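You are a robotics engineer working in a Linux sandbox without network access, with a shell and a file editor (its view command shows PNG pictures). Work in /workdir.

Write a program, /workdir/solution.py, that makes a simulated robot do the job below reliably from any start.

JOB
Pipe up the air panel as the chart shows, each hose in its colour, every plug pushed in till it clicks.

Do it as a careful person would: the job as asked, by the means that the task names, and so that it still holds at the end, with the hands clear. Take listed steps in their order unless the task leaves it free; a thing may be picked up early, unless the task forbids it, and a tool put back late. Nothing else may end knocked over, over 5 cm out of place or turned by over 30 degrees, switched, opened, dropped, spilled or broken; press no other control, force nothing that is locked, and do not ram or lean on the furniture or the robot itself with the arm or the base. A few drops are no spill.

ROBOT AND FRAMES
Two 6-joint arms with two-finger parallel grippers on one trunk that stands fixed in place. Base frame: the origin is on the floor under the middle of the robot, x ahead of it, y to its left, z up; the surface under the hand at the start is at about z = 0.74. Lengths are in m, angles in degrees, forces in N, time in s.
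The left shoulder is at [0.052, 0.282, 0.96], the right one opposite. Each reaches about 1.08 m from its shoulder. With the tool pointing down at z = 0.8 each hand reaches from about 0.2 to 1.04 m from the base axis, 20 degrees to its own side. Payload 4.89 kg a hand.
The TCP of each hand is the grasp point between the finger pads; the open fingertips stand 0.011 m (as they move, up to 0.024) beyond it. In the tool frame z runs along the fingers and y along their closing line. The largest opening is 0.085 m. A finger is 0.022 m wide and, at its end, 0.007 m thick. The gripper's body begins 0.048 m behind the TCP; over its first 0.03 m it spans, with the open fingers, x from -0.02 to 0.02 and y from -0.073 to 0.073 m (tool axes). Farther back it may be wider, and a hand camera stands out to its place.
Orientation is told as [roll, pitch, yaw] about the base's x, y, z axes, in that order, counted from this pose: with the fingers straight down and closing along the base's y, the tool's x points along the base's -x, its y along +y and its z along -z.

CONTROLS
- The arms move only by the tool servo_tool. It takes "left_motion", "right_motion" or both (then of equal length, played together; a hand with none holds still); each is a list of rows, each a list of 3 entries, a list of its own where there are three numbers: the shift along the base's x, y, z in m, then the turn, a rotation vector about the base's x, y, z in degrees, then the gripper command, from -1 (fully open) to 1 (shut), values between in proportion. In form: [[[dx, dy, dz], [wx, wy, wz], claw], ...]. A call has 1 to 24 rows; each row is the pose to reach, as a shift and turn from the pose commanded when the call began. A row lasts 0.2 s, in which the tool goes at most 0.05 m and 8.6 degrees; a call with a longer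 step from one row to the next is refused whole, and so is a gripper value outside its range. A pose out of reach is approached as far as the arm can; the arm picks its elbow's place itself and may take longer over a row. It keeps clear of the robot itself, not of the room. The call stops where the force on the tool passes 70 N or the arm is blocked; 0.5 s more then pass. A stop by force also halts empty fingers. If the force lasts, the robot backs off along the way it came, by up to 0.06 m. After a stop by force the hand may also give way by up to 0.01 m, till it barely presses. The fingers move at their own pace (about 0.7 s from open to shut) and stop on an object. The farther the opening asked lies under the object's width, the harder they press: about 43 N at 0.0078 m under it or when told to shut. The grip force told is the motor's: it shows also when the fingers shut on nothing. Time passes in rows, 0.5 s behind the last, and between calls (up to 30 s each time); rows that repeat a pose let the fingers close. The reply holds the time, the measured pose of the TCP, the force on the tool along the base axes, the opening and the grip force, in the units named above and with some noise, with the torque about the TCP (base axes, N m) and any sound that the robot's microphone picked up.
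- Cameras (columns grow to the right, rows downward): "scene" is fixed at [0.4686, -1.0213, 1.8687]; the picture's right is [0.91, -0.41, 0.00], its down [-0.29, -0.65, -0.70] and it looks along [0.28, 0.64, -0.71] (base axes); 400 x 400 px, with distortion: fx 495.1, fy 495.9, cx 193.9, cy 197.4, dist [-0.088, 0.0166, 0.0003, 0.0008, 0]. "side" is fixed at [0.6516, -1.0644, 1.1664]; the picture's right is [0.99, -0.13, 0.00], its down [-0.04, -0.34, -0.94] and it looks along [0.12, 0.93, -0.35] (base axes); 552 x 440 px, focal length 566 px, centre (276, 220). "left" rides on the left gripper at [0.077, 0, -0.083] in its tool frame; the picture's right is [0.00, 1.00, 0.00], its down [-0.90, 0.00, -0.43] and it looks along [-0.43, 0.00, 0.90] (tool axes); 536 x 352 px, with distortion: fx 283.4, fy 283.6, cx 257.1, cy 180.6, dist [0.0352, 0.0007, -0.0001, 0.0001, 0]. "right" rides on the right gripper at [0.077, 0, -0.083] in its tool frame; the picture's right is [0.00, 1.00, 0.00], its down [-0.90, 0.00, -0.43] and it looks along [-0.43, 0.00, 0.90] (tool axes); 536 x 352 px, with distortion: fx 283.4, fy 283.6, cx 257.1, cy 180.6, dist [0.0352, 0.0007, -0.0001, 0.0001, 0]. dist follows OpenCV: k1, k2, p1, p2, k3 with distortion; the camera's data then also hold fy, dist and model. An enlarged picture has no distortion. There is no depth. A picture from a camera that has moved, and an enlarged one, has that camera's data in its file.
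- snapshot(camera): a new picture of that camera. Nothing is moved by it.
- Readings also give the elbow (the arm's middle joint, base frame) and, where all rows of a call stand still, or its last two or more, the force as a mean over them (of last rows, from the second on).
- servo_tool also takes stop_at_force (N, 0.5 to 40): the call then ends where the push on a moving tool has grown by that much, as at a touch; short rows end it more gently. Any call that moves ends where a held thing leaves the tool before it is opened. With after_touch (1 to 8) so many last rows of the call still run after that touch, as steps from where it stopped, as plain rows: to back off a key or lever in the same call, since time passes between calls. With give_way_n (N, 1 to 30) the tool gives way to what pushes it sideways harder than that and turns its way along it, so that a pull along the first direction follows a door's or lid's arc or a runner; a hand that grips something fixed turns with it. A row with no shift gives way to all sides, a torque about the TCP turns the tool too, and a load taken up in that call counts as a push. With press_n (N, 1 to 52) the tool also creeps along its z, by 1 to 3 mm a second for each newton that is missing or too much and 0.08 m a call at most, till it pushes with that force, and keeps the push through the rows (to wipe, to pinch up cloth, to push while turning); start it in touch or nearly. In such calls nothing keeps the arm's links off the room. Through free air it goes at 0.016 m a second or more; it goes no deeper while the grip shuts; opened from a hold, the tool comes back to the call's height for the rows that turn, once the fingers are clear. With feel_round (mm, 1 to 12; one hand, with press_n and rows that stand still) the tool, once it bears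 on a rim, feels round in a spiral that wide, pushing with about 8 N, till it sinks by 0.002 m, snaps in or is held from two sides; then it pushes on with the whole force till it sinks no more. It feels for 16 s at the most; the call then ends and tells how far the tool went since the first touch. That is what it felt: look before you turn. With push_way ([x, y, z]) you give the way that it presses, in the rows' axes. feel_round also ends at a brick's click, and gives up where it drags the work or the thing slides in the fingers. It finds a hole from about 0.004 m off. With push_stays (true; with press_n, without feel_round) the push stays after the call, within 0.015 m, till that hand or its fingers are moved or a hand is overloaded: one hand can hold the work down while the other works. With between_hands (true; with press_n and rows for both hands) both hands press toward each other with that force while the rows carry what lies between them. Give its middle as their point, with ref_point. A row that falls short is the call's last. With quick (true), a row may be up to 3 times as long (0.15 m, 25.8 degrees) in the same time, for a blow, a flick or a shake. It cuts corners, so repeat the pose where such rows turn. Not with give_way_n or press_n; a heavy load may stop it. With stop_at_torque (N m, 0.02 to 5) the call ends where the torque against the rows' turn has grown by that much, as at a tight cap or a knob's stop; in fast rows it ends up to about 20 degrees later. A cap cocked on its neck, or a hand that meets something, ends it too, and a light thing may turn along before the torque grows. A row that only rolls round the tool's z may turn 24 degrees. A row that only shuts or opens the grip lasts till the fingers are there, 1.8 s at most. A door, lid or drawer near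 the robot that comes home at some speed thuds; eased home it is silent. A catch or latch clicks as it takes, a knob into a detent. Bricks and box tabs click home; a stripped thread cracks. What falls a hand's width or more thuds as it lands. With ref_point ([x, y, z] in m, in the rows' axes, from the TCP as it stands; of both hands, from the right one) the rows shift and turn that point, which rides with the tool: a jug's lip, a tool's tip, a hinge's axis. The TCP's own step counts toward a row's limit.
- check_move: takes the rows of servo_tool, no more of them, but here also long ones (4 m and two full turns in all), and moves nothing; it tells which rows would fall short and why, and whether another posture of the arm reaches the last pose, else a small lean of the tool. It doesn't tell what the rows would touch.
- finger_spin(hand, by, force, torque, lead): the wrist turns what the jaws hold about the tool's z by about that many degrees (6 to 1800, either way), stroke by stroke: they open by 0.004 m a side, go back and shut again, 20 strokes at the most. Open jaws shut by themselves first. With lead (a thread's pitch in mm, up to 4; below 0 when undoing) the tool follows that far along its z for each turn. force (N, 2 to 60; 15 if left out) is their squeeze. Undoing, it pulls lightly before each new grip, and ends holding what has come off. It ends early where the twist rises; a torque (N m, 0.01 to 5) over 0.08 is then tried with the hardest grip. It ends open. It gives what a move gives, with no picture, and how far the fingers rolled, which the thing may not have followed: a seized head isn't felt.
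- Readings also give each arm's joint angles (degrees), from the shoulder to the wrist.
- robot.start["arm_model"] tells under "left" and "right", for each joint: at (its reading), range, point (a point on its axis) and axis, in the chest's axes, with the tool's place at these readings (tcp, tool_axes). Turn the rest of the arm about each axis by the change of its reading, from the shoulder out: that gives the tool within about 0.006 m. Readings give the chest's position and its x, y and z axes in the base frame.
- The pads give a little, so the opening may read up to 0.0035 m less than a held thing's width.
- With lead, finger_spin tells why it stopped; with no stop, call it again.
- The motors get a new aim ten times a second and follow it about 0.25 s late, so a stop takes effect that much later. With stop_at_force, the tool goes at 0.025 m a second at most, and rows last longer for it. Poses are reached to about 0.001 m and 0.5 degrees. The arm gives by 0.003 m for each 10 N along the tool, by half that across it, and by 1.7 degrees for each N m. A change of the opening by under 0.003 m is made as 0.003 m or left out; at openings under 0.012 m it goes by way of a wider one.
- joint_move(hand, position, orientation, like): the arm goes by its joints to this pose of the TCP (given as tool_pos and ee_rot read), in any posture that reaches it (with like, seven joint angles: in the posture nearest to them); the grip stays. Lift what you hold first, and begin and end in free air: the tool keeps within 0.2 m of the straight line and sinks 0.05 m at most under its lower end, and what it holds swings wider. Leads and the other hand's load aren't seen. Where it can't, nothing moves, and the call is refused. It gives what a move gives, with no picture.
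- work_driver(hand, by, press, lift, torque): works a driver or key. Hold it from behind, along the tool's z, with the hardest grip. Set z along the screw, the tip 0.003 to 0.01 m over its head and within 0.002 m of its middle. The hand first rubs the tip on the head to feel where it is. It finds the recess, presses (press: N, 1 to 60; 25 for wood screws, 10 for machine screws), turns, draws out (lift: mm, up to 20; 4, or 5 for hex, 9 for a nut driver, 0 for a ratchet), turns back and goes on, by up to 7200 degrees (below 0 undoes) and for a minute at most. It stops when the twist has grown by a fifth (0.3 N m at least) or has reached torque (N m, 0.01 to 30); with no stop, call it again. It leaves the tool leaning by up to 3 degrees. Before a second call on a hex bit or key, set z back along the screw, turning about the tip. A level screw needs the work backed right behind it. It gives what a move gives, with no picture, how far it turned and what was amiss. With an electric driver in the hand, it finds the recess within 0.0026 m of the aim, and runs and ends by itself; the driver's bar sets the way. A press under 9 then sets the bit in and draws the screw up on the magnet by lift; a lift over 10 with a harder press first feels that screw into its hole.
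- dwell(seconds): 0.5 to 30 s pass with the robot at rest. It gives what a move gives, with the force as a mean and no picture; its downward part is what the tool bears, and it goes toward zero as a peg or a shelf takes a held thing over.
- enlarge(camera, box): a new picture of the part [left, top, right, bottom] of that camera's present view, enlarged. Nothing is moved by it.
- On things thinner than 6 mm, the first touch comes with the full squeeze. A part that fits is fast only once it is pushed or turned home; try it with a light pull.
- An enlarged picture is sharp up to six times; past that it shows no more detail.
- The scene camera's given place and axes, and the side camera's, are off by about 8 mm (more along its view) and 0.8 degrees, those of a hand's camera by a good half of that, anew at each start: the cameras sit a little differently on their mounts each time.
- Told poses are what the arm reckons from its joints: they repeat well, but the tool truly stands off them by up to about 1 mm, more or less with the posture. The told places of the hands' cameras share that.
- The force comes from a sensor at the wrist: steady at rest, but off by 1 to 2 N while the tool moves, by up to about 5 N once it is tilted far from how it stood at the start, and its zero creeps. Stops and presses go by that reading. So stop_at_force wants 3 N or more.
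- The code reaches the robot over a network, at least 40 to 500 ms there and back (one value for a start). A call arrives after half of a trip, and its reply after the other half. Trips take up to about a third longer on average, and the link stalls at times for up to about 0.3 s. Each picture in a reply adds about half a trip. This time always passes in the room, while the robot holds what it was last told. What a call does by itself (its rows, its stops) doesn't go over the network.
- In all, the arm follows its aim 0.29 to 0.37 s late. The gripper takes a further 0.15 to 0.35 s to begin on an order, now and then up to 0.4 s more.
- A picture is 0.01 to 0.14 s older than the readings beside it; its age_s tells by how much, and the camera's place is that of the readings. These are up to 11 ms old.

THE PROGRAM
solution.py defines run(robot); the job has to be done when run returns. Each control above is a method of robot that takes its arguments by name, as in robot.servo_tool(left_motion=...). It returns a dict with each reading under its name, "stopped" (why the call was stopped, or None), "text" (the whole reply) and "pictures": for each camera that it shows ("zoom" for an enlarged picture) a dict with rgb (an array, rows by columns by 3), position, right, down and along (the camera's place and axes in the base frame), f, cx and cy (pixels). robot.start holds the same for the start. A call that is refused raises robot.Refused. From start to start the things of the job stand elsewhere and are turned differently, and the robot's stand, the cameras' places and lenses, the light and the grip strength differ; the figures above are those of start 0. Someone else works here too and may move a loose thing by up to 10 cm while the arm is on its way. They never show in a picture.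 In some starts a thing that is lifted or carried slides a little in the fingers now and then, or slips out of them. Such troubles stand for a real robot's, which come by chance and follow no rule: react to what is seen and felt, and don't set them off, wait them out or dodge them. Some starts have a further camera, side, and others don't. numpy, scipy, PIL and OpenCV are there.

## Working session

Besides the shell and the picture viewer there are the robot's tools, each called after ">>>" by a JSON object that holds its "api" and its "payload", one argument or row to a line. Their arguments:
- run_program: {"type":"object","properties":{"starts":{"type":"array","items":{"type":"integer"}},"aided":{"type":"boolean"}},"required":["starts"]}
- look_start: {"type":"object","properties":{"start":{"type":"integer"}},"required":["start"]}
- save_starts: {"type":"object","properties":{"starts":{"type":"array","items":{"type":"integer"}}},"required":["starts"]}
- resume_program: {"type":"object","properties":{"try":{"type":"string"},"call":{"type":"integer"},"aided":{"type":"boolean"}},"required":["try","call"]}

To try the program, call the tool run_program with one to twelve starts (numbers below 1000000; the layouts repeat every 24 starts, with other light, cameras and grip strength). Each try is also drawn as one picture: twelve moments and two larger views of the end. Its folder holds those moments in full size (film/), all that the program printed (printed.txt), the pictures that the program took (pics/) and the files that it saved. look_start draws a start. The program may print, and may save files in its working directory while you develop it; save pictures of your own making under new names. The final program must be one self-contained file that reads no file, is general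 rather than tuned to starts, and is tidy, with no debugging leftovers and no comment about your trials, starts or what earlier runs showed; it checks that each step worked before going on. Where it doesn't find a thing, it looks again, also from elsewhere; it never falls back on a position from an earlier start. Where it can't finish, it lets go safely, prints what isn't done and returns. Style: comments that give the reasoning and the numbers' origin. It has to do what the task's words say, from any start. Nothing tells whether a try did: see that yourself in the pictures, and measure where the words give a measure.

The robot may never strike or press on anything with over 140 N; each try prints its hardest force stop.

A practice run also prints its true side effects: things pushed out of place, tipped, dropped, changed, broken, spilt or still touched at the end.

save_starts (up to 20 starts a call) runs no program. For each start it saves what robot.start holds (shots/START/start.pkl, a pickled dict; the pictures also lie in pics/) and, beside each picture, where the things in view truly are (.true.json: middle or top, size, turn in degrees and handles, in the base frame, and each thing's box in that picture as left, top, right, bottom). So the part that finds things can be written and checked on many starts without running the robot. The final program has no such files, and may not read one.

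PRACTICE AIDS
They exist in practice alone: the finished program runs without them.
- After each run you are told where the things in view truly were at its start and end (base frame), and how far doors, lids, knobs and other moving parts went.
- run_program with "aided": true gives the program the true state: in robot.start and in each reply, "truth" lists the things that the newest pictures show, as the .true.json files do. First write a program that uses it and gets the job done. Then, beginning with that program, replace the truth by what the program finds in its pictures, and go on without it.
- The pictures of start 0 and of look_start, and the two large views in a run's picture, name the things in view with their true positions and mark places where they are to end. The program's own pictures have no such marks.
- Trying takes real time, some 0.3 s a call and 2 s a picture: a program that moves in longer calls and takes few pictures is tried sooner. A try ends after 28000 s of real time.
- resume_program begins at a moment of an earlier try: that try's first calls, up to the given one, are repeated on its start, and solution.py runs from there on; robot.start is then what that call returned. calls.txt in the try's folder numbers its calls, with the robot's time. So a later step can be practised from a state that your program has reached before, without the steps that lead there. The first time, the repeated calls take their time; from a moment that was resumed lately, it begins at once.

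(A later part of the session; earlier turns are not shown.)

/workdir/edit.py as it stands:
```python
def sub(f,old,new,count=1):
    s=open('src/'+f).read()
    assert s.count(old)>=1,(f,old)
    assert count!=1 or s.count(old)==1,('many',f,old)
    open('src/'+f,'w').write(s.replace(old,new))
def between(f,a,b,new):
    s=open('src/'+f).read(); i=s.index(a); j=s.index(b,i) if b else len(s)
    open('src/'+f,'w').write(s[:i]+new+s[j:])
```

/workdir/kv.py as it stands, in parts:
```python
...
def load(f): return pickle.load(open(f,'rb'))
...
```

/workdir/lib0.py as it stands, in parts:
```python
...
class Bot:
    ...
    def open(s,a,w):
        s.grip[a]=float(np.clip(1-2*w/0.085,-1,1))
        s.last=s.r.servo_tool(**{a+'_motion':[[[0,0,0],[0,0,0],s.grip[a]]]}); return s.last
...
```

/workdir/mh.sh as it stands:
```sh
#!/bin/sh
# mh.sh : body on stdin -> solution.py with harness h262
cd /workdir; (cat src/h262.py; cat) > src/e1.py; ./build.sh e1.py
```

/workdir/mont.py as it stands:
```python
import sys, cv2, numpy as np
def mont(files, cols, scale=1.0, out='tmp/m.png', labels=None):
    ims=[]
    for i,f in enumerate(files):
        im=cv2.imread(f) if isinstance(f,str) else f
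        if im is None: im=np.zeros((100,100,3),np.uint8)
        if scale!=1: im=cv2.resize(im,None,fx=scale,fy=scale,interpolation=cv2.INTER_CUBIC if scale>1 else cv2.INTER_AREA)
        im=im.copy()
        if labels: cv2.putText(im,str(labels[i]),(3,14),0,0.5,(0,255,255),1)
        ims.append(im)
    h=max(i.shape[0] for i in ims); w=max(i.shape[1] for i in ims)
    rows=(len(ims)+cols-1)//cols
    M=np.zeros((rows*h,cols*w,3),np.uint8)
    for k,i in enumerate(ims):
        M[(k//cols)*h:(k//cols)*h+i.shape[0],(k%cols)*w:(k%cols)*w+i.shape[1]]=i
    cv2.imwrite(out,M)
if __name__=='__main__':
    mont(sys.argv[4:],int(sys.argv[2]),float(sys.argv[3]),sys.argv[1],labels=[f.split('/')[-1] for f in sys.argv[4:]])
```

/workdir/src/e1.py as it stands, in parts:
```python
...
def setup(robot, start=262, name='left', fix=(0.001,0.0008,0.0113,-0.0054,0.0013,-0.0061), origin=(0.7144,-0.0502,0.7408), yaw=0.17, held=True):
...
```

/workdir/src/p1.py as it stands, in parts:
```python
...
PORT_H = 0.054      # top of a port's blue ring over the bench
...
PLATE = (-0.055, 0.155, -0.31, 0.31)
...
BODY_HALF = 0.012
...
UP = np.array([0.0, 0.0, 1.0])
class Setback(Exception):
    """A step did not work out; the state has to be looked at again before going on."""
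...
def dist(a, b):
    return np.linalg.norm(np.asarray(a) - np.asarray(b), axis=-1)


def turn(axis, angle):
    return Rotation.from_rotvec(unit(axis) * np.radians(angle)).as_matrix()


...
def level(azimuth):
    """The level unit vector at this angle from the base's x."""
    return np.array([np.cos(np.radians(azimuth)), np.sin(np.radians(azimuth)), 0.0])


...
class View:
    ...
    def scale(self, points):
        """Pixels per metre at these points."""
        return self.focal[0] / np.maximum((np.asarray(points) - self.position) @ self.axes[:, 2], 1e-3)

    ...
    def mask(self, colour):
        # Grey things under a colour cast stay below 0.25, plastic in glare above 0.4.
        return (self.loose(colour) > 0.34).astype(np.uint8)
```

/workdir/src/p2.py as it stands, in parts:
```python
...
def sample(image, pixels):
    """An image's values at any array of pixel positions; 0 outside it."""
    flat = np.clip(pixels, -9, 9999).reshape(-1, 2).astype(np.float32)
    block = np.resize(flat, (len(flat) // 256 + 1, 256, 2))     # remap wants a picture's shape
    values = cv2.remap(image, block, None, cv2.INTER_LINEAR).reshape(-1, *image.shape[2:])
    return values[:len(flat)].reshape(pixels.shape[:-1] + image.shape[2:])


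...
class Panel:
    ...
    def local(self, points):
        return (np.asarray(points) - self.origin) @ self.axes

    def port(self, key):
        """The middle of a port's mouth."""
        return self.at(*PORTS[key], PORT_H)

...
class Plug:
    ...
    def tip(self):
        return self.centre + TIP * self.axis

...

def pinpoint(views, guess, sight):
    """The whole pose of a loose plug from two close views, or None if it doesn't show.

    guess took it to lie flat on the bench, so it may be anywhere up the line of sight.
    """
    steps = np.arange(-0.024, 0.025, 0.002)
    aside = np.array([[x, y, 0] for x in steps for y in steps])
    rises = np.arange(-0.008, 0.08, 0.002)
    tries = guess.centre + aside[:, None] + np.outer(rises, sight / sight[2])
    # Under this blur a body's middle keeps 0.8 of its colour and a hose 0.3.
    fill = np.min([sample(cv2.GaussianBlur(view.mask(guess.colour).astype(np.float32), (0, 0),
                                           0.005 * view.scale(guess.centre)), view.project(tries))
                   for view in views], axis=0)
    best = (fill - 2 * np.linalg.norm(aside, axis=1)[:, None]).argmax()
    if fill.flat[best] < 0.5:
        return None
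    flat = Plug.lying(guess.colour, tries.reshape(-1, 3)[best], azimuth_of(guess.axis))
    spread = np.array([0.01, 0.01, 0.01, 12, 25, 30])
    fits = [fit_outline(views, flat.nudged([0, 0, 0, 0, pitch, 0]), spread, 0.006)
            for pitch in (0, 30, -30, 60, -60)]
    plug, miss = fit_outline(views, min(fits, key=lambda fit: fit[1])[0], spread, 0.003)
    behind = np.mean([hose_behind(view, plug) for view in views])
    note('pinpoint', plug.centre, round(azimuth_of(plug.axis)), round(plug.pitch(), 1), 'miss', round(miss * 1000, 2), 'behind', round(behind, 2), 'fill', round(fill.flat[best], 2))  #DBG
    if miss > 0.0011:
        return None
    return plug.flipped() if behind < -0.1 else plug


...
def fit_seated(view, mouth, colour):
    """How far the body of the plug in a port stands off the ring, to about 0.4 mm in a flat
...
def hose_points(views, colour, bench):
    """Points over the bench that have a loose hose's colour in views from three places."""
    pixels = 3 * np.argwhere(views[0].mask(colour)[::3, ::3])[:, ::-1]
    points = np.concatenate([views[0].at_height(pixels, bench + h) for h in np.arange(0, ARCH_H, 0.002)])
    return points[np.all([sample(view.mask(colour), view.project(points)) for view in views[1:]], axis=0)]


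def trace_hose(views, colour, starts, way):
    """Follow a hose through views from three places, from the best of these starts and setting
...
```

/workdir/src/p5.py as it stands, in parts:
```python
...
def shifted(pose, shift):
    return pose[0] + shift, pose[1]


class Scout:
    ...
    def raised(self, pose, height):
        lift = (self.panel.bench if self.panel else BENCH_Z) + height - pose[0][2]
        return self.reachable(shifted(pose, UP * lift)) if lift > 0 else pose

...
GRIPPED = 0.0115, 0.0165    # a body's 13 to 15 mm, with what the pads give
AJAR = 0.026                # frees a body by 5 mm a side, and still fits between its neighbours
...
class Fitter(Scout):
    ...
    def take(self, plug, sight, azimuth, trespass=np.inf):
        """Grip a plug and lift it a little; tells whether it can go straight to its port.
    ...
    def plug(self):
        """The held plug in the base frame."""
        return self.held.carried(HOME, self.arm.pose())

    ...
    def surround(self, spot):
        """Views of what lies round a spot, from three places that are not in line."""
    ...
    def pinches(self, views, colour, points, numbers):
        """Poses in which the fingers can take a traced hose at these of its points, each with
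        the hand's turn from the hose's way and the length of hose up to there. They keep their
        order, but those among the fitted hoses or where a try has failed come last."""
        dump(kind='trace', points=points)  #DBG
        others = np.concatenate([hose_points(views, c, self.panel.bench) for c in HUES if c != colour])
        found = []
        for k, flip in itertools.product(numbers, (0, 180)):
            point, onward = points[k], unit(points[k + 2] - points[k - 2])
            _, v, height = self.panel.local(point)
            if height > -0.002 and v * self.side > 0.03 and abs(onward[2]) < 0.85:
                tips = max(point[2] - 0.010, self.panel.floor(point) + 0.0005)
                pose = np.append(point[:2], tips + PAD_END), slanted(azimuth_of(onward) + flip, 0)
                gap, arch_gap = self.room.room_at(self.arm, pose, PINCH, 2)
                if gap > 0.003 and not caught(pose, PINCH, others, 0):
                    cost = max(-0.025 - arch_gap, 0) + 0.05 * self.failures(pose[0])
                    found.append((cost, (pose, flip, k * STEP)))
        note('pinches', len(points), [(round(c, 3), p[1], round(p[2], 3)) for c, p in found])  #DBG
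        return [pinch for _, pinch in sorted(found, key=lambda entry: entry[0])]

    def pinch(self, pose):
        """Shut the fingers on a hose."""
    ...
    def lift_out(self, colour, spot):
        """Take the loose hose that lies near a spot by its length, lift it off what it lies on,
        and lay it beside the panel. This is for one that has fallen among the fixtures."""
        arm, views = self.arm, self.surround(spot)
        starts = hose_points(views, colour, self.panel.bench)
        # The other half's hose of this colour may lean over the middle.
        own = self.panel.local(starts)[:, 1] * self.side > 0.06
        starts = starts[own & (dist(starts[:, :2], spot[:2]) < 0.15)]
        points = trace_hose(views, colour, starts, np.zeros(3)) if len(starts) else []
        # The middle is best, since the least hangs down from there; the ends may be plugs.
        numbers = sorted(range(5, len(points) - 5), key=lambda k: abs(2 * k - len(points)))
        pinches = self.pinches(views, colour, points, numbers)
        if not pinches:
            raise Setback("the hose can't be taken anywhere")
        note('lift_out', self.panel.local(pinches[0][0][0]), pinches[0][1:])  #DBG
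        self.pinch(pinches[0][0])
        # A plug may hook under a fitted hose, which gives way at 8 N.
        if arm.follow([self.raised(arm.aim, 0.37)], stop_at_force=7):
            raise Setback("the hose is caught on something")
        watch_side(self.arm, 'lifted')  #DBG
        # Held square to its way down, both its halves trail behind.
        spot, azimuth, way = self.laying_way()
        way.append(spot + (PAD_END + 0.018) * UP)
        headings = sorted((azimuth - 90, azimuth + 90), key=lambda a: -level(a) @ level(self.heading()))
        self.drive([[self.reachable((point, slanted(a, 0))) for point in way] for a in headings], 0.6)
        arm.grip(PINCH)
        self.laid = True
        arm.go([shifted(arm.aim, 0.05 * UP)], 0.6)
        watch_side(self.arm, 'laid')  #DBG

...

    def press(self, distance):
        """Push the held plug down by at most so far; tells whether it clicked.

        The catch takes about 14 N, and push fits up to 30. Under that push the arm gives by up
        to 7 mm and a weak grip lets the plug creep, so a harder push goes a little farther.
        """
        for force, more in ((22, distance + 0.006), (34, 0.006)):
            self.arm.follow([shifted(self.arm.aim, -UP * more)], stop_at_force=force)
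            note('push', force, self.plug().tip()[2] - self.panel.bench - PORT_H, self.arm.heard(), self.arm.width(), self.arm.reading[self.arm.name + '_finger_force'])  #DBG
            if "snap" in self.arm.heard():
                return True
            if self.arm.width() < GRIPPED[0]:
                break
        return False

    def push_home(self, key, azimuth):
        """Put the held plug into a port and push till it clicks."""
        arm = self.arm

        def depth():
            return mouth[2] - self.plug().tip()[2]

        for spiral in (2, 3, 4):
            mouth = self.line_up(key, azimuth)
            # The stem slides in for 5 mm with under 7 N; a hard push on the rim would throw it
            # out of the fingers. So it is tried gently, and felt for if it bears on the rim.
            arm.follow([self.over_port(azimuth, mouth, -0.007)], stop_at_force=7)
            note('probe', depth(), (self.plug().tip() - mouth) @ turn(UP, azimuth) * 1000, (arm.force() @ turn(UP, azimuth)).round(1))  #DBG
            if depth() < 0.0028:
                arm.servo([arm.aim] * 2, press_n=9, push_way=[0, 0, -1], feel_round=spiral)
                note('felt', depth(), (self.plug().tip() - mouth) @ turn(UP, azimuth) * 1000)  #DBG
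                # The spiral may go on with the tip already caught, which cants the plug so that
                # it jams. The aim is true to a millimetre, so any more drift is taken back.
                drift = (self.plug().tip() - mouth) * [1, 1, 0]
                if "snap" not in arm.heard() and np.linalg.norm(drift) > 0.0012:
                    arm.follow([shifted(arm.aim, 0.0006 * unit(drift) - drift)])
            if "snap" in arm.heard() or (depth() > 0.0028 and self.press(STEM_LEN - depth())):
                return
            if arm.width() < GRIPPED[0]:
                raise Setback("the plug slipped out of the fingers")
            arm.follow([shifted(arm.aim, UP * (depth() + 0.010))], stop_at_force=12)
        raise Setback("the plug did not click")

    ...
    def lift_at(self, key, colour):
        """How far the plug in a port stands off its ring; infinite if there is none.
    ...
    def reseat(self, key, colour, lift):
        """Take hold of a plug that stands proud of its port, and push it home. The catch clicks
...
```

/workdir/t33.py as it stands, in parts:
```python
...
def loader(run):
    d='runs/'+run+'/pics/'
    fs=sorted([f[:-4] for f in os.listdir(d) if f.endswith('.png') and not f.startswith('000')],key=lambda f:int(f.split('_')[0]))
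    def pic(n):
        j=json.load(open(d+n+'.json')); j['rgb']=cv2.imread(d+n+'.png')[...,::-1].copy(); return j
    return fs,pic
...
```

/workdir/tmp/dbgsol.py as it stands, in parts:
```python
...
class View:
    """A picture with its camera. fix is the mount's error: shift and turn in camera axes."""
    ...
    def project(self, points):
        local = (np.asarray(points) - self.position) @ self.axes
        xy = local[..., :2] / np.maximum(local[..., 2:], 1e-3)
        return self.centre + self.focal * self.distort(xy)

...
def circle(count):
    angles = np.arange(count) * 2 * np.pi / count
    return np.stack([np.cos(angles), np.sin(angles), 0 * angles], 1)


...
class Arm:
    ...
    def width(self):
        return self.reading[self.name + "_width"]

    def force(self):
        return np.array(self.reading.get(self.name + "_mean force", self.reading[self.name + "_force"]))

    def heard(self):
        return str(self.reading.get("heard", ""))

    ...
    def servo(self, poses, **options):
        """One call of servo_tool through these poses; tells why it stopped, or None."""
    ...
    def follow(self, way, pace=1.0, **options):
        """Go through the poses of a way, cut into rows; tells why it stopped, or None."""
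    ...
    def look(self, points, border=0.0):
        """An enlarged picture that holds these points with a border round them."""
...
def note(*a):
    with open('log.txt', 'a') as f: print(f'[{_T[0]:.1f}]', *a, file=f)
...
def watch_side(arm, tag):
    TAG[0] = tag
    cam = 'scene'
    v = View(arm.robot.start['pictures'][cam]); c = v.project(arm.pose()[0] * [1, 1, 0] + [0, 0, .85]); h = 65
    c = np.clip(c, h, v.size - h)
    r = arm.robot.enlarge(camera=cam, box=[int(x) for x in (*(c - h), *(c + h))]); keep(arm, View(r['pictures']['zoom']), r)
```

```bash
cd /workdir && sed -n '38,46p;117,124p;236,250p;260,294p;370,380p' runs/047_start487/log.txt | sed -E 's/ q=\[[^]]*\]//' | grep -v "pic k" | cut -c1-210; grep "pic k" runs/047_start487/log.txt | awk '{printf "%s:%s%s ", $3,$4,$6}'
```

```text
[300.0] lift_out [ 0.0647 -0.145   0.0552] (180, 0.10400000000000001)
[304.9]    r n=8  p=[0.7792, -0.1443, 0.8257] F=[0.7, -0.5, 0.5] w=0.0241  
[307.1]    r n=1 {'stop_at_force': 5} p=[0.7796, -0.1443, 0.7954] F=[0.6, -0.4, 0.6] w=0.0241  
[308.7]    r n=1  p=[0.7782, -0.1433, 0.8] F=[-2.4, 0.2, 5.5] w=0.0027  
[310.2]    r n=7 {'stop_at_force': 7} p=[0.7794, -0.1427, 0.8046] F=[-2.3, 0.4, 8.0] w=0.0027  stopped in row 1 (right hand): the force on the tool passed its limit at 70 N (the readings are from after the stop
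[310.2] SETBACK the hose is caught on something
[312.8]    r n=1  p=[0.7793, -0.1424, 0.8045] F=[0.8, -0.8, 0.8] w=0.0258  
[314.2]    r n=2  p=[0.7793, -0.1422, 0.8431] F=[1.0, -0.3, -0.2] w=0.0258  
[395.2] lift_out [ 0.0685 -0.1436  0.0634] (0, 0.056)
[402.7]    r n=20  p=[0.7838, -0.1417, 0.8335] F=[1.2, -0.8, 0.3] w=0.0235  
[405.8]    r n=1 {'stop_at_force': 5} p=[0.7843, -0.1423, 0.8035] F=[1.4, -0.8, 0.2] w=0.0235  
[407.4]    r n=1  p=[0.7842, -0.1423, 0.8035] F=[1.2, -0.5, 0.3] w=0.0027  
[414.7]    r n=7 {'stop_at_force': 7} p=[0.7835, -0.142, 0.9497] F=[-0.5, 0.3, -2.4] w=0.0027  stopped in row 4 (right hand): the force on the tool changed by as much as was asked; the commanded pose now lies o
[414.7] SETBACK the hose is caught on something
[416.9]    r n=1  p=[0.7847, -0.1421, 0.9505] F=[0.7, -0.1, -0.7] w=0.0258 thud 
[598.5] measure 0.83 [ 0.8844  0.3491 -0.7674] [ 0.9173  0.0172 -1.3619] w 0.0153 behind 0.28
[598.5] hold slant 46 covered 13 past -1.8
[598.5] ring [ 2.7631 -0.8447 -1.9647] 0.65
[602.6]    r n=1  p=[0.6982, -0.1483, 0.838] F=[2.2, -0.2, 0.0] w=0.0153  
[604.3]    r n=1 {'stop_at_force': 7} p=[0.6981, -0.1484, 0.8317] F=[2.3, -0.4, 0.5] w=0.0153  stopped in row 1 (right hand): the force on the tool changed by as much as was asked; the commanded pose now lies o
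[604.3] probe -0.0008631084251199406 [0.1263 1.0071 0.8631] [ 2.3 -0.4  0.5]
[613.9]    r n=2 {'press_n': 9, 'push_way': [0, 0, -1], 'feel_round': 2} p=[0.6981, -0.1504, 0.8244] F=[2.0, -0.4, 6.7] w=0.0143  stopped in row 2 (right hand): it sank and bears again, or is held from two side
[613.9] felt 0.006305644897478757 [ 0.4025 -0.6301 -6.3056]
[615.4]    r n=1 {'stop_at_force': 22} p=[0.6976, -0.1499, 0.8219] F=[-0.6, 0.4, 19.1] w=0.0143  
[615.4] push 22 -0.00980253118448144  0.0143 24.2
[616.6]    r n=1 {'stop_at_force': 34} p=[0.6974, -0.1505, 0.8163] F=[-2.4, -0.5, 20.4] w=0.0133  
[616.6] push 34 -0.015402531184481379  0.0133 25.3
[618.6]    r n=1 {'stop_at_force': 12} p=[0.6981, -0.1505, 0.83] F=[2.0, -0.7, -1.0] w=0.0133  
[619.8]    r n=1  p=[0.6972, -0.1482, 0.8423] F=[1.9, -0.7, -0.9] w=0.0133  
[623.6] ring [ 1.4428 -0.972  -1.0387] 0.73
[627.5]    r n=1  p=[0.6986, -0.1502, 0.8323] F=[2.1, -0.3, 0.4] w=0.0133  
[629.1]    r n=1 {'stop_at_force': 7} p=[0.6982, -0.15, 0.8252] F=[1.9, -0.8, -0.5] w=0.0133  stopped in row 1 (right hand): the force on the tool changed by as much as was asked; the commanded pose now lies on
[629.1] probe 0.00027882813927326833 [-0.2536  0.2201 -0.2788] [ 1.9 -0.8 -0.5]
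[632.4]    r n=2 {'press_n': 9, 'push_way': [0, 0, -1], 'feel_round': 3} p=[0.6966, -0.1498, 0.8184] F=[-0.2, -0.3, 6.0] w=0.0133  stopped in row 2 (right hand): it sank and bears again, or is held from two sid
[632.4] felt 0.006924763609768236 [-1.5743  0.3557 -6.9248]
[633.6]    r n=1  p=[0.6967, -0.1498, 0.8185] F=[-1.0, 0.2, 0.5] w=0.0133  
[635.1]    r n=1 {'stop_at_force': 22} p=[0.6962, -0.1498, 0.8157] F=[-3.9, -0.5, 17.3] w=0.0133  
[635.1] push 22 -0.010174545521525476  0.0133 24.7
[636.4]    r n=1 {'stop_at_force': 34} p=[0.6957, -0.1501, 0.8144] F=[-3.9, -0.8, 24.9] w=0.0133 snap 
[636.4] push 34 -0.011279808306345625 snap 0.0133 25.0
[638.8]    r n=1  p=[0.6956, -0.1503, 0.8145] F=[2.4, -0.8, -0.1] w=0.0258  
[640.4]    r n=3  p=[0.6512, -0.15, 0.8591] F=[2.2, -0.1, -0.5] w=0.0258  
[640.4] lift (-1, 'A') None 1.8
[646.2]    r n=1  p=[0.6468, -0.1494, 0.904] F=[2.3, -0.4, -0.5] w=0.0598  
[646.2] lift (-1, 'A') 0 1.4
[652.1]    r n=3  p=[0.6522, -0.1749, 0.9044] F=[1.9, -0.2, 0.6] w=0.0598  
[652.1] lift (-1, 'A') -22 1.7
[658.3]    r n=6  p=[0.6516, -0.1241, 0.9045] F=[2.8, -0.4, -1.3] w=0.0598  
[658.3] lift (-1, 'A') 22 1.7
[658.3] approach (-1, 'A') [ 0.0004  0.0102 -0.005   0.0122  0.0121]
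[664.3]    r n=3  p=[0.6545, -0.1489, 0.8832] F=[2.0, -0.2, -0.2] w=0.0258  
[668.3]    r n=2 {'stop_at_force': 6} p=[0.697, -0.1492, 0.8215] F=[1.5, -0.5, 0.0] w=0.0258  
[670.0]    r n=1  p=[0.6969, -0.1495, 0.8217] F=[1.5, -1.1, 0.2] w=0.0133  
[671.3]    r n=1 {'stop_at_force': 22} p=[0.6965, -0.1494, 0.8213] F=[-0.3, -2.4, 15.4] w=0.0133  
[671.3] push 22 -0.009716989538649697  0.0133 24.9
[672.5]    r n=1 {'stop_at_force': 34} p=[0.6964, -0.1496, 0.8198] F=[-1.0, -3.8, 24.3] w=0.0133  
[672.5] push 34 -0.010978858524677788  0.0133 24.9
[674.9]    r n=1  p=[0.6964, -0.1499, 0.82] F=[2.1, -1.2, -0.4] w=0.0255  
[676.5]    r n=3  p=[0.6547, -0.1489, 0.8692] F=[2.3, -0.3, -0.5] w=0.0258  
[802.5]    r n=3  p=[0.655, -0.1486, 0.8849] F=[1.7, -0.5, -0.2] w=0.0258  
[806.6]    r n=2 {'stop_at_force': 6} p=[0.6974, -0.1488, 0.822] F=[1.6, -0.5, 0.1] w=0.0258  
[808.2]    r n=1  p=[0.6973, -0.1495, 0.8222] F=[1.8, -1.9, 0.3] w=0.0133  
[809.5]    r n=1 {'stop_at_force': 22} p=[0.6971, -0.1497, 0.8206] F=[0.3, -2.0, 12.1] w=0.0133  
[809.5] push 22 -0.010450517057157889  0.0133 24.8
[810.8]    r n=1 {'stop_at_force': 34} p=[0.6971, -0.1497, 0.8187] F=[-2.3, -3.7, 21.9] w=0.0133  
[810.8] push 34 -0.012181545620334862  0.0133 24.4
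[812.9]    r n=1  p=[0.6977, -0.1493, 0.8179] F=[1.3, -1.4, 0.4] w=0.0258  
[814.5]    r n=3  p=[0.6547, -0.1489, 0.8698] F=[2.0, -0.5, -0.7] w=0.0258  
[814.5] lift (-1, 'A') None 0.2
k001:chart k002:survey k003:survey k004:survey k005:survey k006:survey k007:survey k008:survey k009:trace k010:trace k011:trace k012:setback k013:survey k014:survey k015:survey k016:survey k017:survey k018:survey k019:survey k020:close k021:close k022:setback k023:survey k024:survey k025:survey k026:survey k027:survey k028:survey k029:survey k030:trace k031:trace k032:trace k033:setback k034:survey k035:survey k036:survey k037:survey k038:survey k039:survey k040:survey k041:close k042:close k043:setback k044:survey k045:survey k046:survey k047:survey k048:survey k049:survey k050:survey k051:trace k052:trace k053:trace k054:lifted k055:laid k056:survey k057:close k058:close k059:held k060:port'A') k061:port'A') k062:port'A') k063:port'A') k064:port'A') k065:port'A') k066:seat'A') k067:seat'A') k068:seat'A') k069:seat'A') k070:seat'A') k071:seat'A') k072:seat'A') k073:seat'A') k074:seat'A') k075:seat'A') k076:seat'A') k077:seat'A') k078:seat'A') k079:seat'A') k080:seat'A') k081:seat'A') k082:seat'A') k083:seat'A') k084:seat'A') k085:seat'A') k086:seat'A') k087:end k088:close k089:close k090:held k091:port'OUT') k092:port'OUT') k093:seat'OUT') 
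```

```bash
cd /workdir && cat > t45.py <<'E'
import sys,pickle,numpy as np,cv2,importlib.util
from mont import mont
sp=importlib.util.spec_from_file_location('N','tmp/dbgsol.py'); N=importlib.util.module_from_spec(sp); sp.loader.exec_module(N)
d=f'runs/{sys.argv[1]}/'
D=[]
with open(d+'dump.pkl','rb') as f:
    while True:
        try: D.append(pickle.load(f))
        except EOFError: break
ims=[]
for x in D:
    if x['kind']=='trace':
        for n in range(x['n']-2,x['n']+2):
            k=pickle.load(open(d+f'k{n:03d}.pkl','rb')); v=N.View(k['picture'],k['fix']); im=v.rgb[...,::-1].copy()
            if n<=x['n']:
                for i,p in enumerate(v.project(x['points']) if len(x['points']) else []): cv2.circle(im,tuple(int(t) for t in p),2 if i else 4,(0,0,255) if i%5==0 else (255,0,255),-1)
                im=im[:,90:450]
            else: im=cv2.resize(im,(352,352))
            ims.append(im)
mont(ims,4,1)
E
python3 t45.py 047_start487
```

```text
(no output)
```

View /workdir/tmp/m.png

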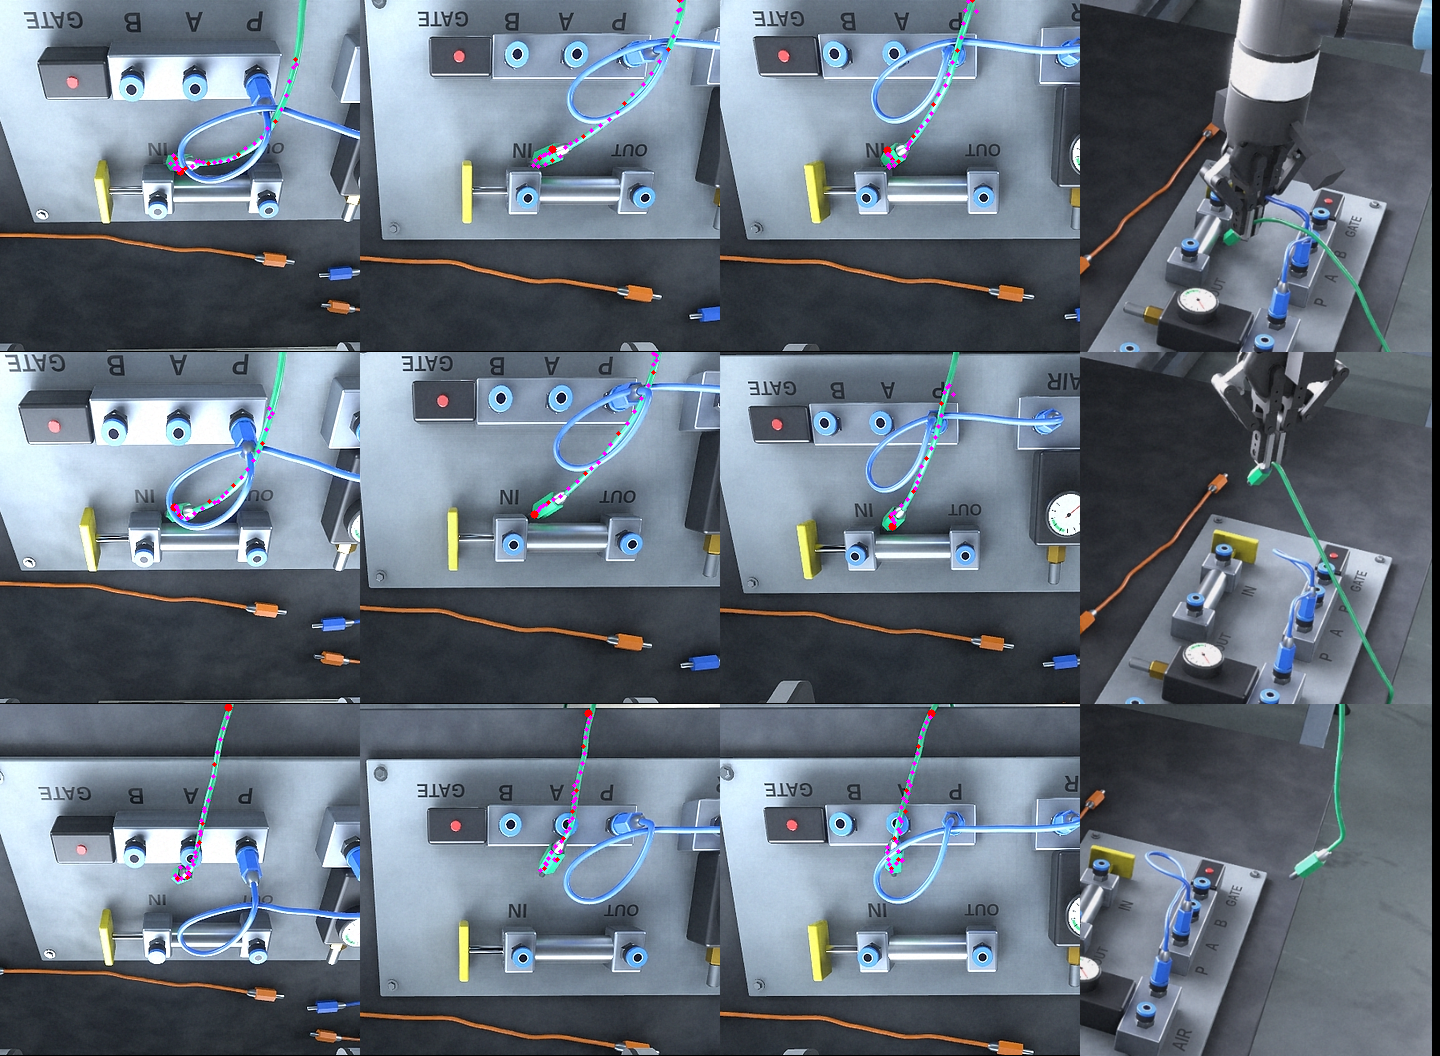

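```bash
cd /workdir && cat > e.py <<'E'
from edit import *
sub('p2.py','''def pinpoint(views''','''def bulk(views, colour, points):
    """How thickly the colour lies round these points in all the views: about 0.8 in the middle
    of a plug's body, and 0.3 on a hose."""
    middle = np.mean(np.reshape(points, (-1, 3)), axis=0)
    return np.min([sample(cv2.GaussianBlur(view.mask(colour).astype(np.float32), (0, 0),
                                           0.005 * view.scale(middle)), view.project(points))
                   for view in views], axis=0)


def pinpoint(views''')
between('p2.py',"    # Under this blur a body's middle","    best = (fill","    fill = bulk(views, guess.colour, tries)\n")
sub('p5.py','''        found = []
''','''        # Fingers that shut right behind a plug can wedge it against the panel.
        bodies, found = points[bulk(views, colour, points) > 0.5], []
''')
sub('p5.py','''            if height > -0.002 and v * self.side > 0.03 and abs(onward[2]) < 0.85:
''','''            if (height > -0.002 and v * self.side > 0.03 and abs(onward[2]) < 0.85
                    and np.all(dist(bodies, point) > 0.035)):
''')
between('p5.py','''        arm, views = self.arm, self.surround(spot)''','''        watch_side(self.arm, 'lifted')''','''        # The views take in less on the robot's side of their spot than beyond it.
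        arm, views = self.arm, self.surround(spot - 0.06 * level(self.panel.yaw))
        starts = hose_points(views, colour, self.panel.bench)
        # The other half's hose of this colour may lean over the middle.
        own = self.panel.local(starts)[:, 1] * self.side > 0.06
        starts = starts[own & (dist(starts[:, :2], spot[:2]) < 0.15)]
        if not len(starts):
            raise Setback("no loose hose of its colour was found")
        points = trace_hose(views, colour, starts, np.zeros(3))
        # Least hangs down from the middle. But a plug that is over the bench's edge hooks under
        # it, unless it is drawn straight up.
        u = self.panel.local(points)[:, 0]
        best = u.argmin() if u.min() < PLATE[0] - 0.02 else len(points) / 2
        numbers = sorted(range(4, len(points) - 4), key=lambda k: abs(k - best))
        pinches = self.pinches(views, colour, points, numbers)
        if not pinches:
            raise Setback("the hose can't be taken anywhere")
        pose = pinches[0][0]
        note('lift_out', self.panel.local(pose[0]), pinches[0][1:])  #DBG
        self.pinch(pose)
        # A plug may hook under a fitted hose, which gives way at 8 N.
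        if arm.follow([self.raised(pose, 0.37)], stop_at_force=7):
            arm.follow([shifted(pose, 0.01 * UP)], stop_at_force=5)
            raise Setback("the hose is caught on something")
''')
between('p5.py','    def press(self','    def push_home','''    def press(self, distance):
        """Push the held plug down by so far; tells whether it clicked.

        The catch takes about 14 N, under which the arm gives by up to 7 mm. A canted stem jams,
        and a weak grip slides before a straight push frees it. So if there is no click, the plug
        is twisted to and fro under a harder push, of up to the 30 N that push fits may take.
        """
        arm, (p, axes), tip = self.arm, self.arm.aim, self.plug().tip()
        arm.follow([(p - (distance + 0.006) * UP, axes)], stop_at_force=22)
        note('push', self.plug().tip()[2] - self.panel.bench - PORT_H, self.arm.heard(), self.arm.width(), self.arm.reading[self.arm.name + '_finger_force'])  #DBG
        if "snap" not in arm.heard() and arm.width() > GRIPPED[0]:
            spins = [turn(UP, angle) for angle in (4, 4, -4, -4) * 3 + (0,)]
            drops = distance + np.linspace(0.006, 0.012, len(spins))
            arm.servo([(tip + spin @ (p - tip) - drop * UP, spin @ axes) for spin, drop in zip(spins, drops)],
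                      stop_at_force=30)
            note('push twist', self.plug().tip()[2] - self.panel.bench - PORT_H, self.arm.heard(), self.arm.width())  #DBG
        return "snap" in arm.heard()

''')
E
python3 e.py && ./build.sh final && python3 chk.py | head -4; grep -n " 63[0-9]\.[0-9] s\| 64[0-9]\.[0-9] s" runs/047_start487/calls.txt; cat > tmp/b487.py <<'E'
def tr(robot):
    t=robot.enlarge(camera='right',box=[200,120,330,206])['truth']
    print([(x['centre'],x['tilt'],x['yaw'],x['foot_top_z']) for x in t if x['name']=='green plug' and x['centre'][1]<0])
def mk(robot,held=False):
    f = setup(robot, 487, 'right', (-0.00025, -0.00031, 0.00099, 0.00036, 0.00331, 0.00377) , origin= (0.71607, 0.00104, 0.74009) , yaw= -0.248, held=held)
    f.room.filled.update({(-1,'P'):'blue',(-1,'AIR'):'blue'})
    return f
E
(cat tmp/b487.py; cat <<'E'
def run(robot):
    f=mk(robot); f.room.filled[(-1,'A')]='green'; f.arm.opening=AJAR
    tr(robot)
    f.reseat((-1,'A'),'green',0.0017)
    tr(robot)
    print(f.lift_at((-1,'A'),'green'))
    print(open('log.txt').read())
E
) | ./mh.sh
```

```text
lines 2092 long []
once []
undefined set()
attrs never read set()
273:273 632.4 s servo_tool
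274:274 633.6 s servo_tool
275:275 635.1 s servo_tool
276:276 636.4 s servo_tool
277:277 638.8 s servo_tool
278:278 640.4 s servo_tool
279:279 640.8 s enlarge
280:280 646.2 s servo_tool
281:281 646.6 s enlarge
```

>>> {"api": "resume_program", "payload": {
  "try": "047_start487",
  "call": 279,
  "aided": true
}}

```text
start 487: the program ran to its end; ended at 678 s after 16 calls; force stops 1, the hardest at 70 N; side effects: none; picture: runs/048_start487/film.png
truly, at the start (base frame, m): blue air hose middle [0.975, 0.181, 0.743]; blue plug middle [0.952, 0.018, 0.746], turned -168.0 degrees; blue plug middle [1.042, 0.334, 0.746], turned 156.0 degrees; green air hose middle [0.969, 0.264, 0.744]; green plug middle [1.007, 0.101, 0.746], turned -150.0 degrees; green plug middle [0.933, 0.427, 0.746], turned -167.0 degrees; orange air hose middle [1.048, 0.197, 0.743]; orange plug middle [1.013, 0.033, 0.746], turned 165.0 degrees; orange plug middle [1.083, 0.361, 0.746], turned 165.0 degrees; blue air hose middle [0.92, -0.302, 0.743]; blue plug middle [0.927, -0.134, 0.746], turned -174.0 degrees; blue plug middle [0.912, -0.47, 0.746], turned -174.0 degrees; green air hose middle [1.033, -0.187, 0.743]; green plug middle [1.002, -0.022, 0.746], turned -157.0 degrees; green plug middle [1.064, -0.352, 0.746], turned -159.0 degrees; orange air hose middle [0.906, -0.218, 0.743]
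truly, at the end (base frame, m): blue air hose middle [0.975, 0.181, 0.743]; blue plug middle [0.952, 0.018, 0.746], turned -168.0 degrees; blue plug middle [1.042, 0.334, 0.746], turned 156.0 degrees; green air hose middle [0.969, 0.264, 0.744]; green plug middle [1.007, 0.101, 0.746], turned -150.0 degrees; green plug middle [0.933, 0.427, 0.746], turned -167.0 degrees; orange air hose middle [1.048, 0.197, 0.743]; orange plug middle [1.013, 0.033, 0.746], turned 165.0 degrees; orange plug middle [1.083, 0.361, 0.746], turned 165.0 degrees; blue air hose middle [0.732, -0.1, 0.844]; blue plug middle [0.715, -0.023, 0.8], turned 32.0 degrees; blue plug middle [0.715, -0.107, 0.8], turned -179.0 degrees; green air hose middle [0.718, -0.207, 0.793]; green plug middle [0.739, -0.344, 0.748], turned 39.0 degrees; green plug middle [0.714, -0.15, 0.802], turned -92.0 degrees; orange air hose middle [0.904, -0.217, 0.743]
[([0.739, -0.344, 0.748], 88, 39.0, [0.737, 0.758]), ([0.714, -0.15, 0.802], 3, -91.0, [0.784, 0.821])]
[([0.739, -0.344, 0.748], 88, 39.0, [0.737, 0.758]), ([0.714, -0.15, 0.802], 4, -92.0, [0.784, 0.821])]
0.001264016978078744
[0.0] approach (-1, 'A') [ 0.0004  0.0102 -0.005   0.0122  0.0121]
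[642.8]    r n=1  p=[0.6545, -0.149, 0.8835] q=[17, 31, 119, 194, 102, 13] F=[1.8, 0.1, -0.7] w=0.0258  
[646.9]    r n=2 {'stop_at_force': 6} p=[0.6967, -0.1486, 0.8208] q=[16, 42, 113, 199, 102, 12] F=[1.7, -0.2, 0.1] w=0.0258  
[648.5]    r n=1  p=[0.6968, -0.1493, 0.8209] q=[16, 42, 113, 199, 102, 12] F=[1.5, -1.8, 0.1] w=0.0133  
[649.8]    r n=1 {'stop_at_force': 22} p=[0.6964, -0.1495, 0.8207] q=[16, 42, 113, 200, 101, 12] F=[0.2, -2.5, 12.8] w=0.0133  
[649.8] push -0.010316821528262805  0.0133 25.1
[653.6]    r n=13 {'stop_at_force': 30} p=[0.6961, -0.1499, 0.8194] q=[16, 43, 113, 201, 102, 12] F=[-2.1, -6.1, 23.1] w=0.0133  
[653.6] push twist -0.011378692637546935  0.0133
[656.1]    r n=1  p=[0.6962, -0.1502, 0.8198] q=[16, 42, 113, 201, 102, 12] F=[2.1, -0.8, -0.2] w=0.0255  
[657.7]    r n=3  p=[0.6543, -0.1488, 0.8694] q=[17, 33, 120, 196, 102, 13] F=[2.4, -0.6, -0.7] w=0.0258  
[657.7]    pic k001 seat (-1, 'A')
[657.7] lift (-1, 'A') None 1.2
[664.4]    r n=1  p=[0.6464, -0.1492, 0.9043] q=[18, 31, 122, 205, 104, 11] F=[2.5, -0.4, -0.5] w=0.0598  
[664.4]    pic k002 seat (-1, 'A')
[664.4] lift (-1, 'A') 0 1.1
[670.5]    r n=3  p=[0.6517, -0.1744, 0.9043] q=[6, 29, 127, 208, 77, -10] F=[1.7, -0.6, 0.4] w=0.0598  
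[670.5]    pic k003 seat (-1, 'A')
[670.5] lift (-1, 'A') -22 1.6
[677.5]    r n=6  p=[0.6512, -0.1235, 0.9041] q=[28, 35, 111, 187, 128, 36] F=[2.3, 0.1, -1.2] w=0.0598  
[677.5]    pic k004 seat (-1, 'A')
[677.5] lift (-1, 'A') 22 1.4
```

```bash
cd /workdir && (cat tmp/b487.py; cat <<'E'
def run(robot):
    f=mk(robot); f.room.filled[(-1,'A')]='green'; f.arm.opening=AJAR
    tr(robot)
    def press(distance):
        arm, (p, axes) = f.arm, f.arm.aim
        mouth=f.panel.port((-1,'A'))
        arm.follow([(p - (distance + 0.006) * UP, axes)], stop_at_force=22)
        tr(robot)
        for a in range(0,405,45):
            spin=turn(level(a),4)
            arm.servo([(mouth + spin @ (p - mouth) - (distance+0.008) * UP, spin @ axes)])
            print(a,arm.force(),arm.heard(),end=' '); tr(robot)
        arm.servo([(p - (distance + 0.008) * UP, axes)]); tr(robot)
    f.press=press
    f.reseat((-1,'A'),'green',0.0017)
    tr(robot)
    print(fit_seated(f.arm.look(f.panel.port((-1,'A'))+BODY_HALF*UP,0.03),f.panel.port((-1,'A')),'green'))
E
) | sed 's/x\[.centre.\]\[1\]<0\]/-0.2<x["centre"][1]<0]/' | ./mh.sh
```

```text
(no output)
```

>>> {"api": "resume_program", "payload": {
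  "try": "047_start487",
  "call": 279,
  "aided": true
}}

```text
start 487: the program ran to its end; ended at 674 s after 30 calls; force stops 0; side effects: none; picture: runs/049_start487/film.png
truly, at the start (base frame, m): blue air hose middle [0.975, 0.181, 0.743]; blue plug middle [0.952, 0.018, 0.746], turned -168.0 degrees; blue plug middle [1.042, 0.334, 0.746], turned 156.0 degrees; green air hose middle [0.969, 0.264, 0.744]; green plug middle [1.007, 0.101, 0.746], turned -150.0 degrees; green plug middle [0.933, 0.427, 0.746], turned -167.0 degrees; orange air hose middle [1.048, 0.197, 0.743]; orange plug middle [1.013, 0.033, 0.746], turned 165.0 degrees; orange plug middle [1.083, 0.361, 0.746], turned 165.0 degrees; blue air hose middle [0.92, -0.302, 0.743]; blue plug middle [0.927, -0.134, 0.746], turned -174.0 degrees; blue plug middle [0.912, -0.47, 0.746], turned -174.0 degrees; green air hose middle [1.033, -0.187, 0.743]; green plug middle [1.002, -0.022, 0.746], turned -157.0 degrees; green plug middle [1.064, -0.352, 0.746], turned -159.0 degrees; orange air hose middle [0.906, -0.218, 0.743]
truly, at the end (base frame, m): blue air hose middle [0.975, 0.181, 0.743]; blue plug middle [0.952, 0.018, 0.746], turned -168.0 degrees; blue plug middle [1.042, 0.334, 0.746], turned 156.0 degrees; green air hose middle [0.969, 0.264, 0.744]; green plug middle [1.007, 0.101, 0.746], turned -150.0 degrees; green plug middle [0.933, 0.427, 0.746], turned -167.0 degrees; orange air hose middle [1.048, 0.197, 0.743]; orange plug middle [1.013, 0.033, 0.746], turned 165.0 degrees; orange plug middle [1.083, 0.361, 0.746], turned 165.0 degrees; blue air hose middle [0.732, -0.1, 0.844]; blue plug middle [0.715, -0.023, 0.8], turned 32.0 degrees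; blue plug middle [0.715, -0.107, 0.8], turned -179.0 degrees; green air hose middle [0.719, -0.207, 0.793]; green plug middle [0.741, -0.345, 0.748], turned 37.0 degrees; green plug middle [0.714, -0.15, 0.802], turned -92.0 degrees; orange air hose middle [0.904, -0.217, 0.743]
[([0.714, -0.15, 0.802], 3, -91.0, [0.784, 0.821])]
[([0.714, -0.15, 0.802], 4, -92.0, [0.784, 0.821])]
0 [-0.9 -5.2 18.1]  [([0.714, -0.151, 0.802], 5, -92.0, [0.783, 0.821])]
45 [ 0.1 -5.8 18.9]  [([0.715, -0.15, 0.802], 2, -92.0, [0.784, 0.82])]
90 [ 0.4 -5.4 17.3]  [([0.715, -0.15, 0.802], 1, -92.0, [0.784, 0.82])]
135 [ 0.1 -3.6 17.2]  [([0.715, -0.149, 0.802], 4, -92.0, [0.784, 0.821])]
180 [-1.9 -4.3 17.9]  [([0.714, -0.149, 0.802], 6, -92.0, [0.783, 0.821])]
225 [-2.3 -3.9 17.9]  [([0.713, -0.149, 0.802], 7, -92.0, [0.783, 0.821])]
270 [-0.2 -5.9 17.8]  [([0.713, -0.15, 0.802], 8, -92.0, [0.783, 0.821])]
315 [-0.4 -5.4 16. ]  [([0.713, -0.15, 0.802], 7, -92.0, [0.783, 0.82])]
360 [-0.2 -5.3 16.3]  [([0.714, -0.151, 0.802], 5, -92.0, [0.783, 0.821])]
[([0.714, -0.15, 0.802], 4, -92.0, [0.783, 0.82])]
[([0.714, -0.15, 0.802], 4, -92.0, [0.784, 0.821])]
0.0009657207304889403
```

```bash
cd /workdir; ls; wc -l src/*; cat build.sh mh.sh; cat tmp/b487.py
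```

```text
build.sh
chk.py
e.py
edit.py
ev.py
final_026.py
final_041.py
kv.py
lg.sh
lib0.py
mh.sh
mk.py
mont.py
off.py
pics
runs
sh.sh
shots
solution.py
src
src_024
src_026
src_041
start0
t1.py
t10.py
t11.py
t12.py
t13.py
t14.py
t15.py
t16.py
t17.py
t18.py
t19.py
t2.py
t20.py
t21.py
t22.py
t23.py
t24.py
t25.py
t26.py
t27.py
t28.py
t29.py
t3.py
t30.py
t31.py
t32.py
t33.py
t34.py
t35.py
t36.py
t37.py
t38.py
t39.py
t4.py
t40.py
t41.py
t42.py
t43.py
t44.py
t45.py
t5.py
t6.py
t7.py
t8.py
t9.py
tmp
tr.py
truth.py
    25 src/dbg.py
    20 src/e.py
    47 src/e1.py
    23 src/h262.py
   289 src/p1.py
   607 src/p2.py
   125 src/p3.py
   198 src/p4.py
   924 src/p5.py
    29 src/res.py
  2287 total
#!/bin/sh
# ./build.sh [extra part]  -> solution.py with logging;  ./build.sh final -> stripped
cd /workdir/src
P=$(ls p[0-9].py)
if [ "$1" = final ]; then cat $P | grep -v '#DBG' > ../solution.py; else cat $P dbg.py $1 > ../solution.py; fi
#!/bin/sh
# mh.sh : body on stdin -> solution.py with harness h262
cd /workdir; (cat src/h262.py; cat) > src/e1.py; ./build.sh e1.py
def tr(robot):
    t=robot.enlarge(camera='right',box=[200,120,330,206])['truth']
    print([(x['centre'],x['tilt'],x['yaw'],x['foot_top_z']) for x in t if x['name']=='green plug' and x['centre'][1]<0])
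def mk(robot,held=False):
    f = setup(robot, 487, 'right', (-0.00025, -0.00031, 0.00099, 0.00036, 0.00331, 0.00377) , origin= (0.71607, 0.00104, 0.74009) , yaw= -0.248, held=held)
    f.room.filled.update({(-1,'P'):'blue',(-1,'AIR'):'blue'})
    return f
```

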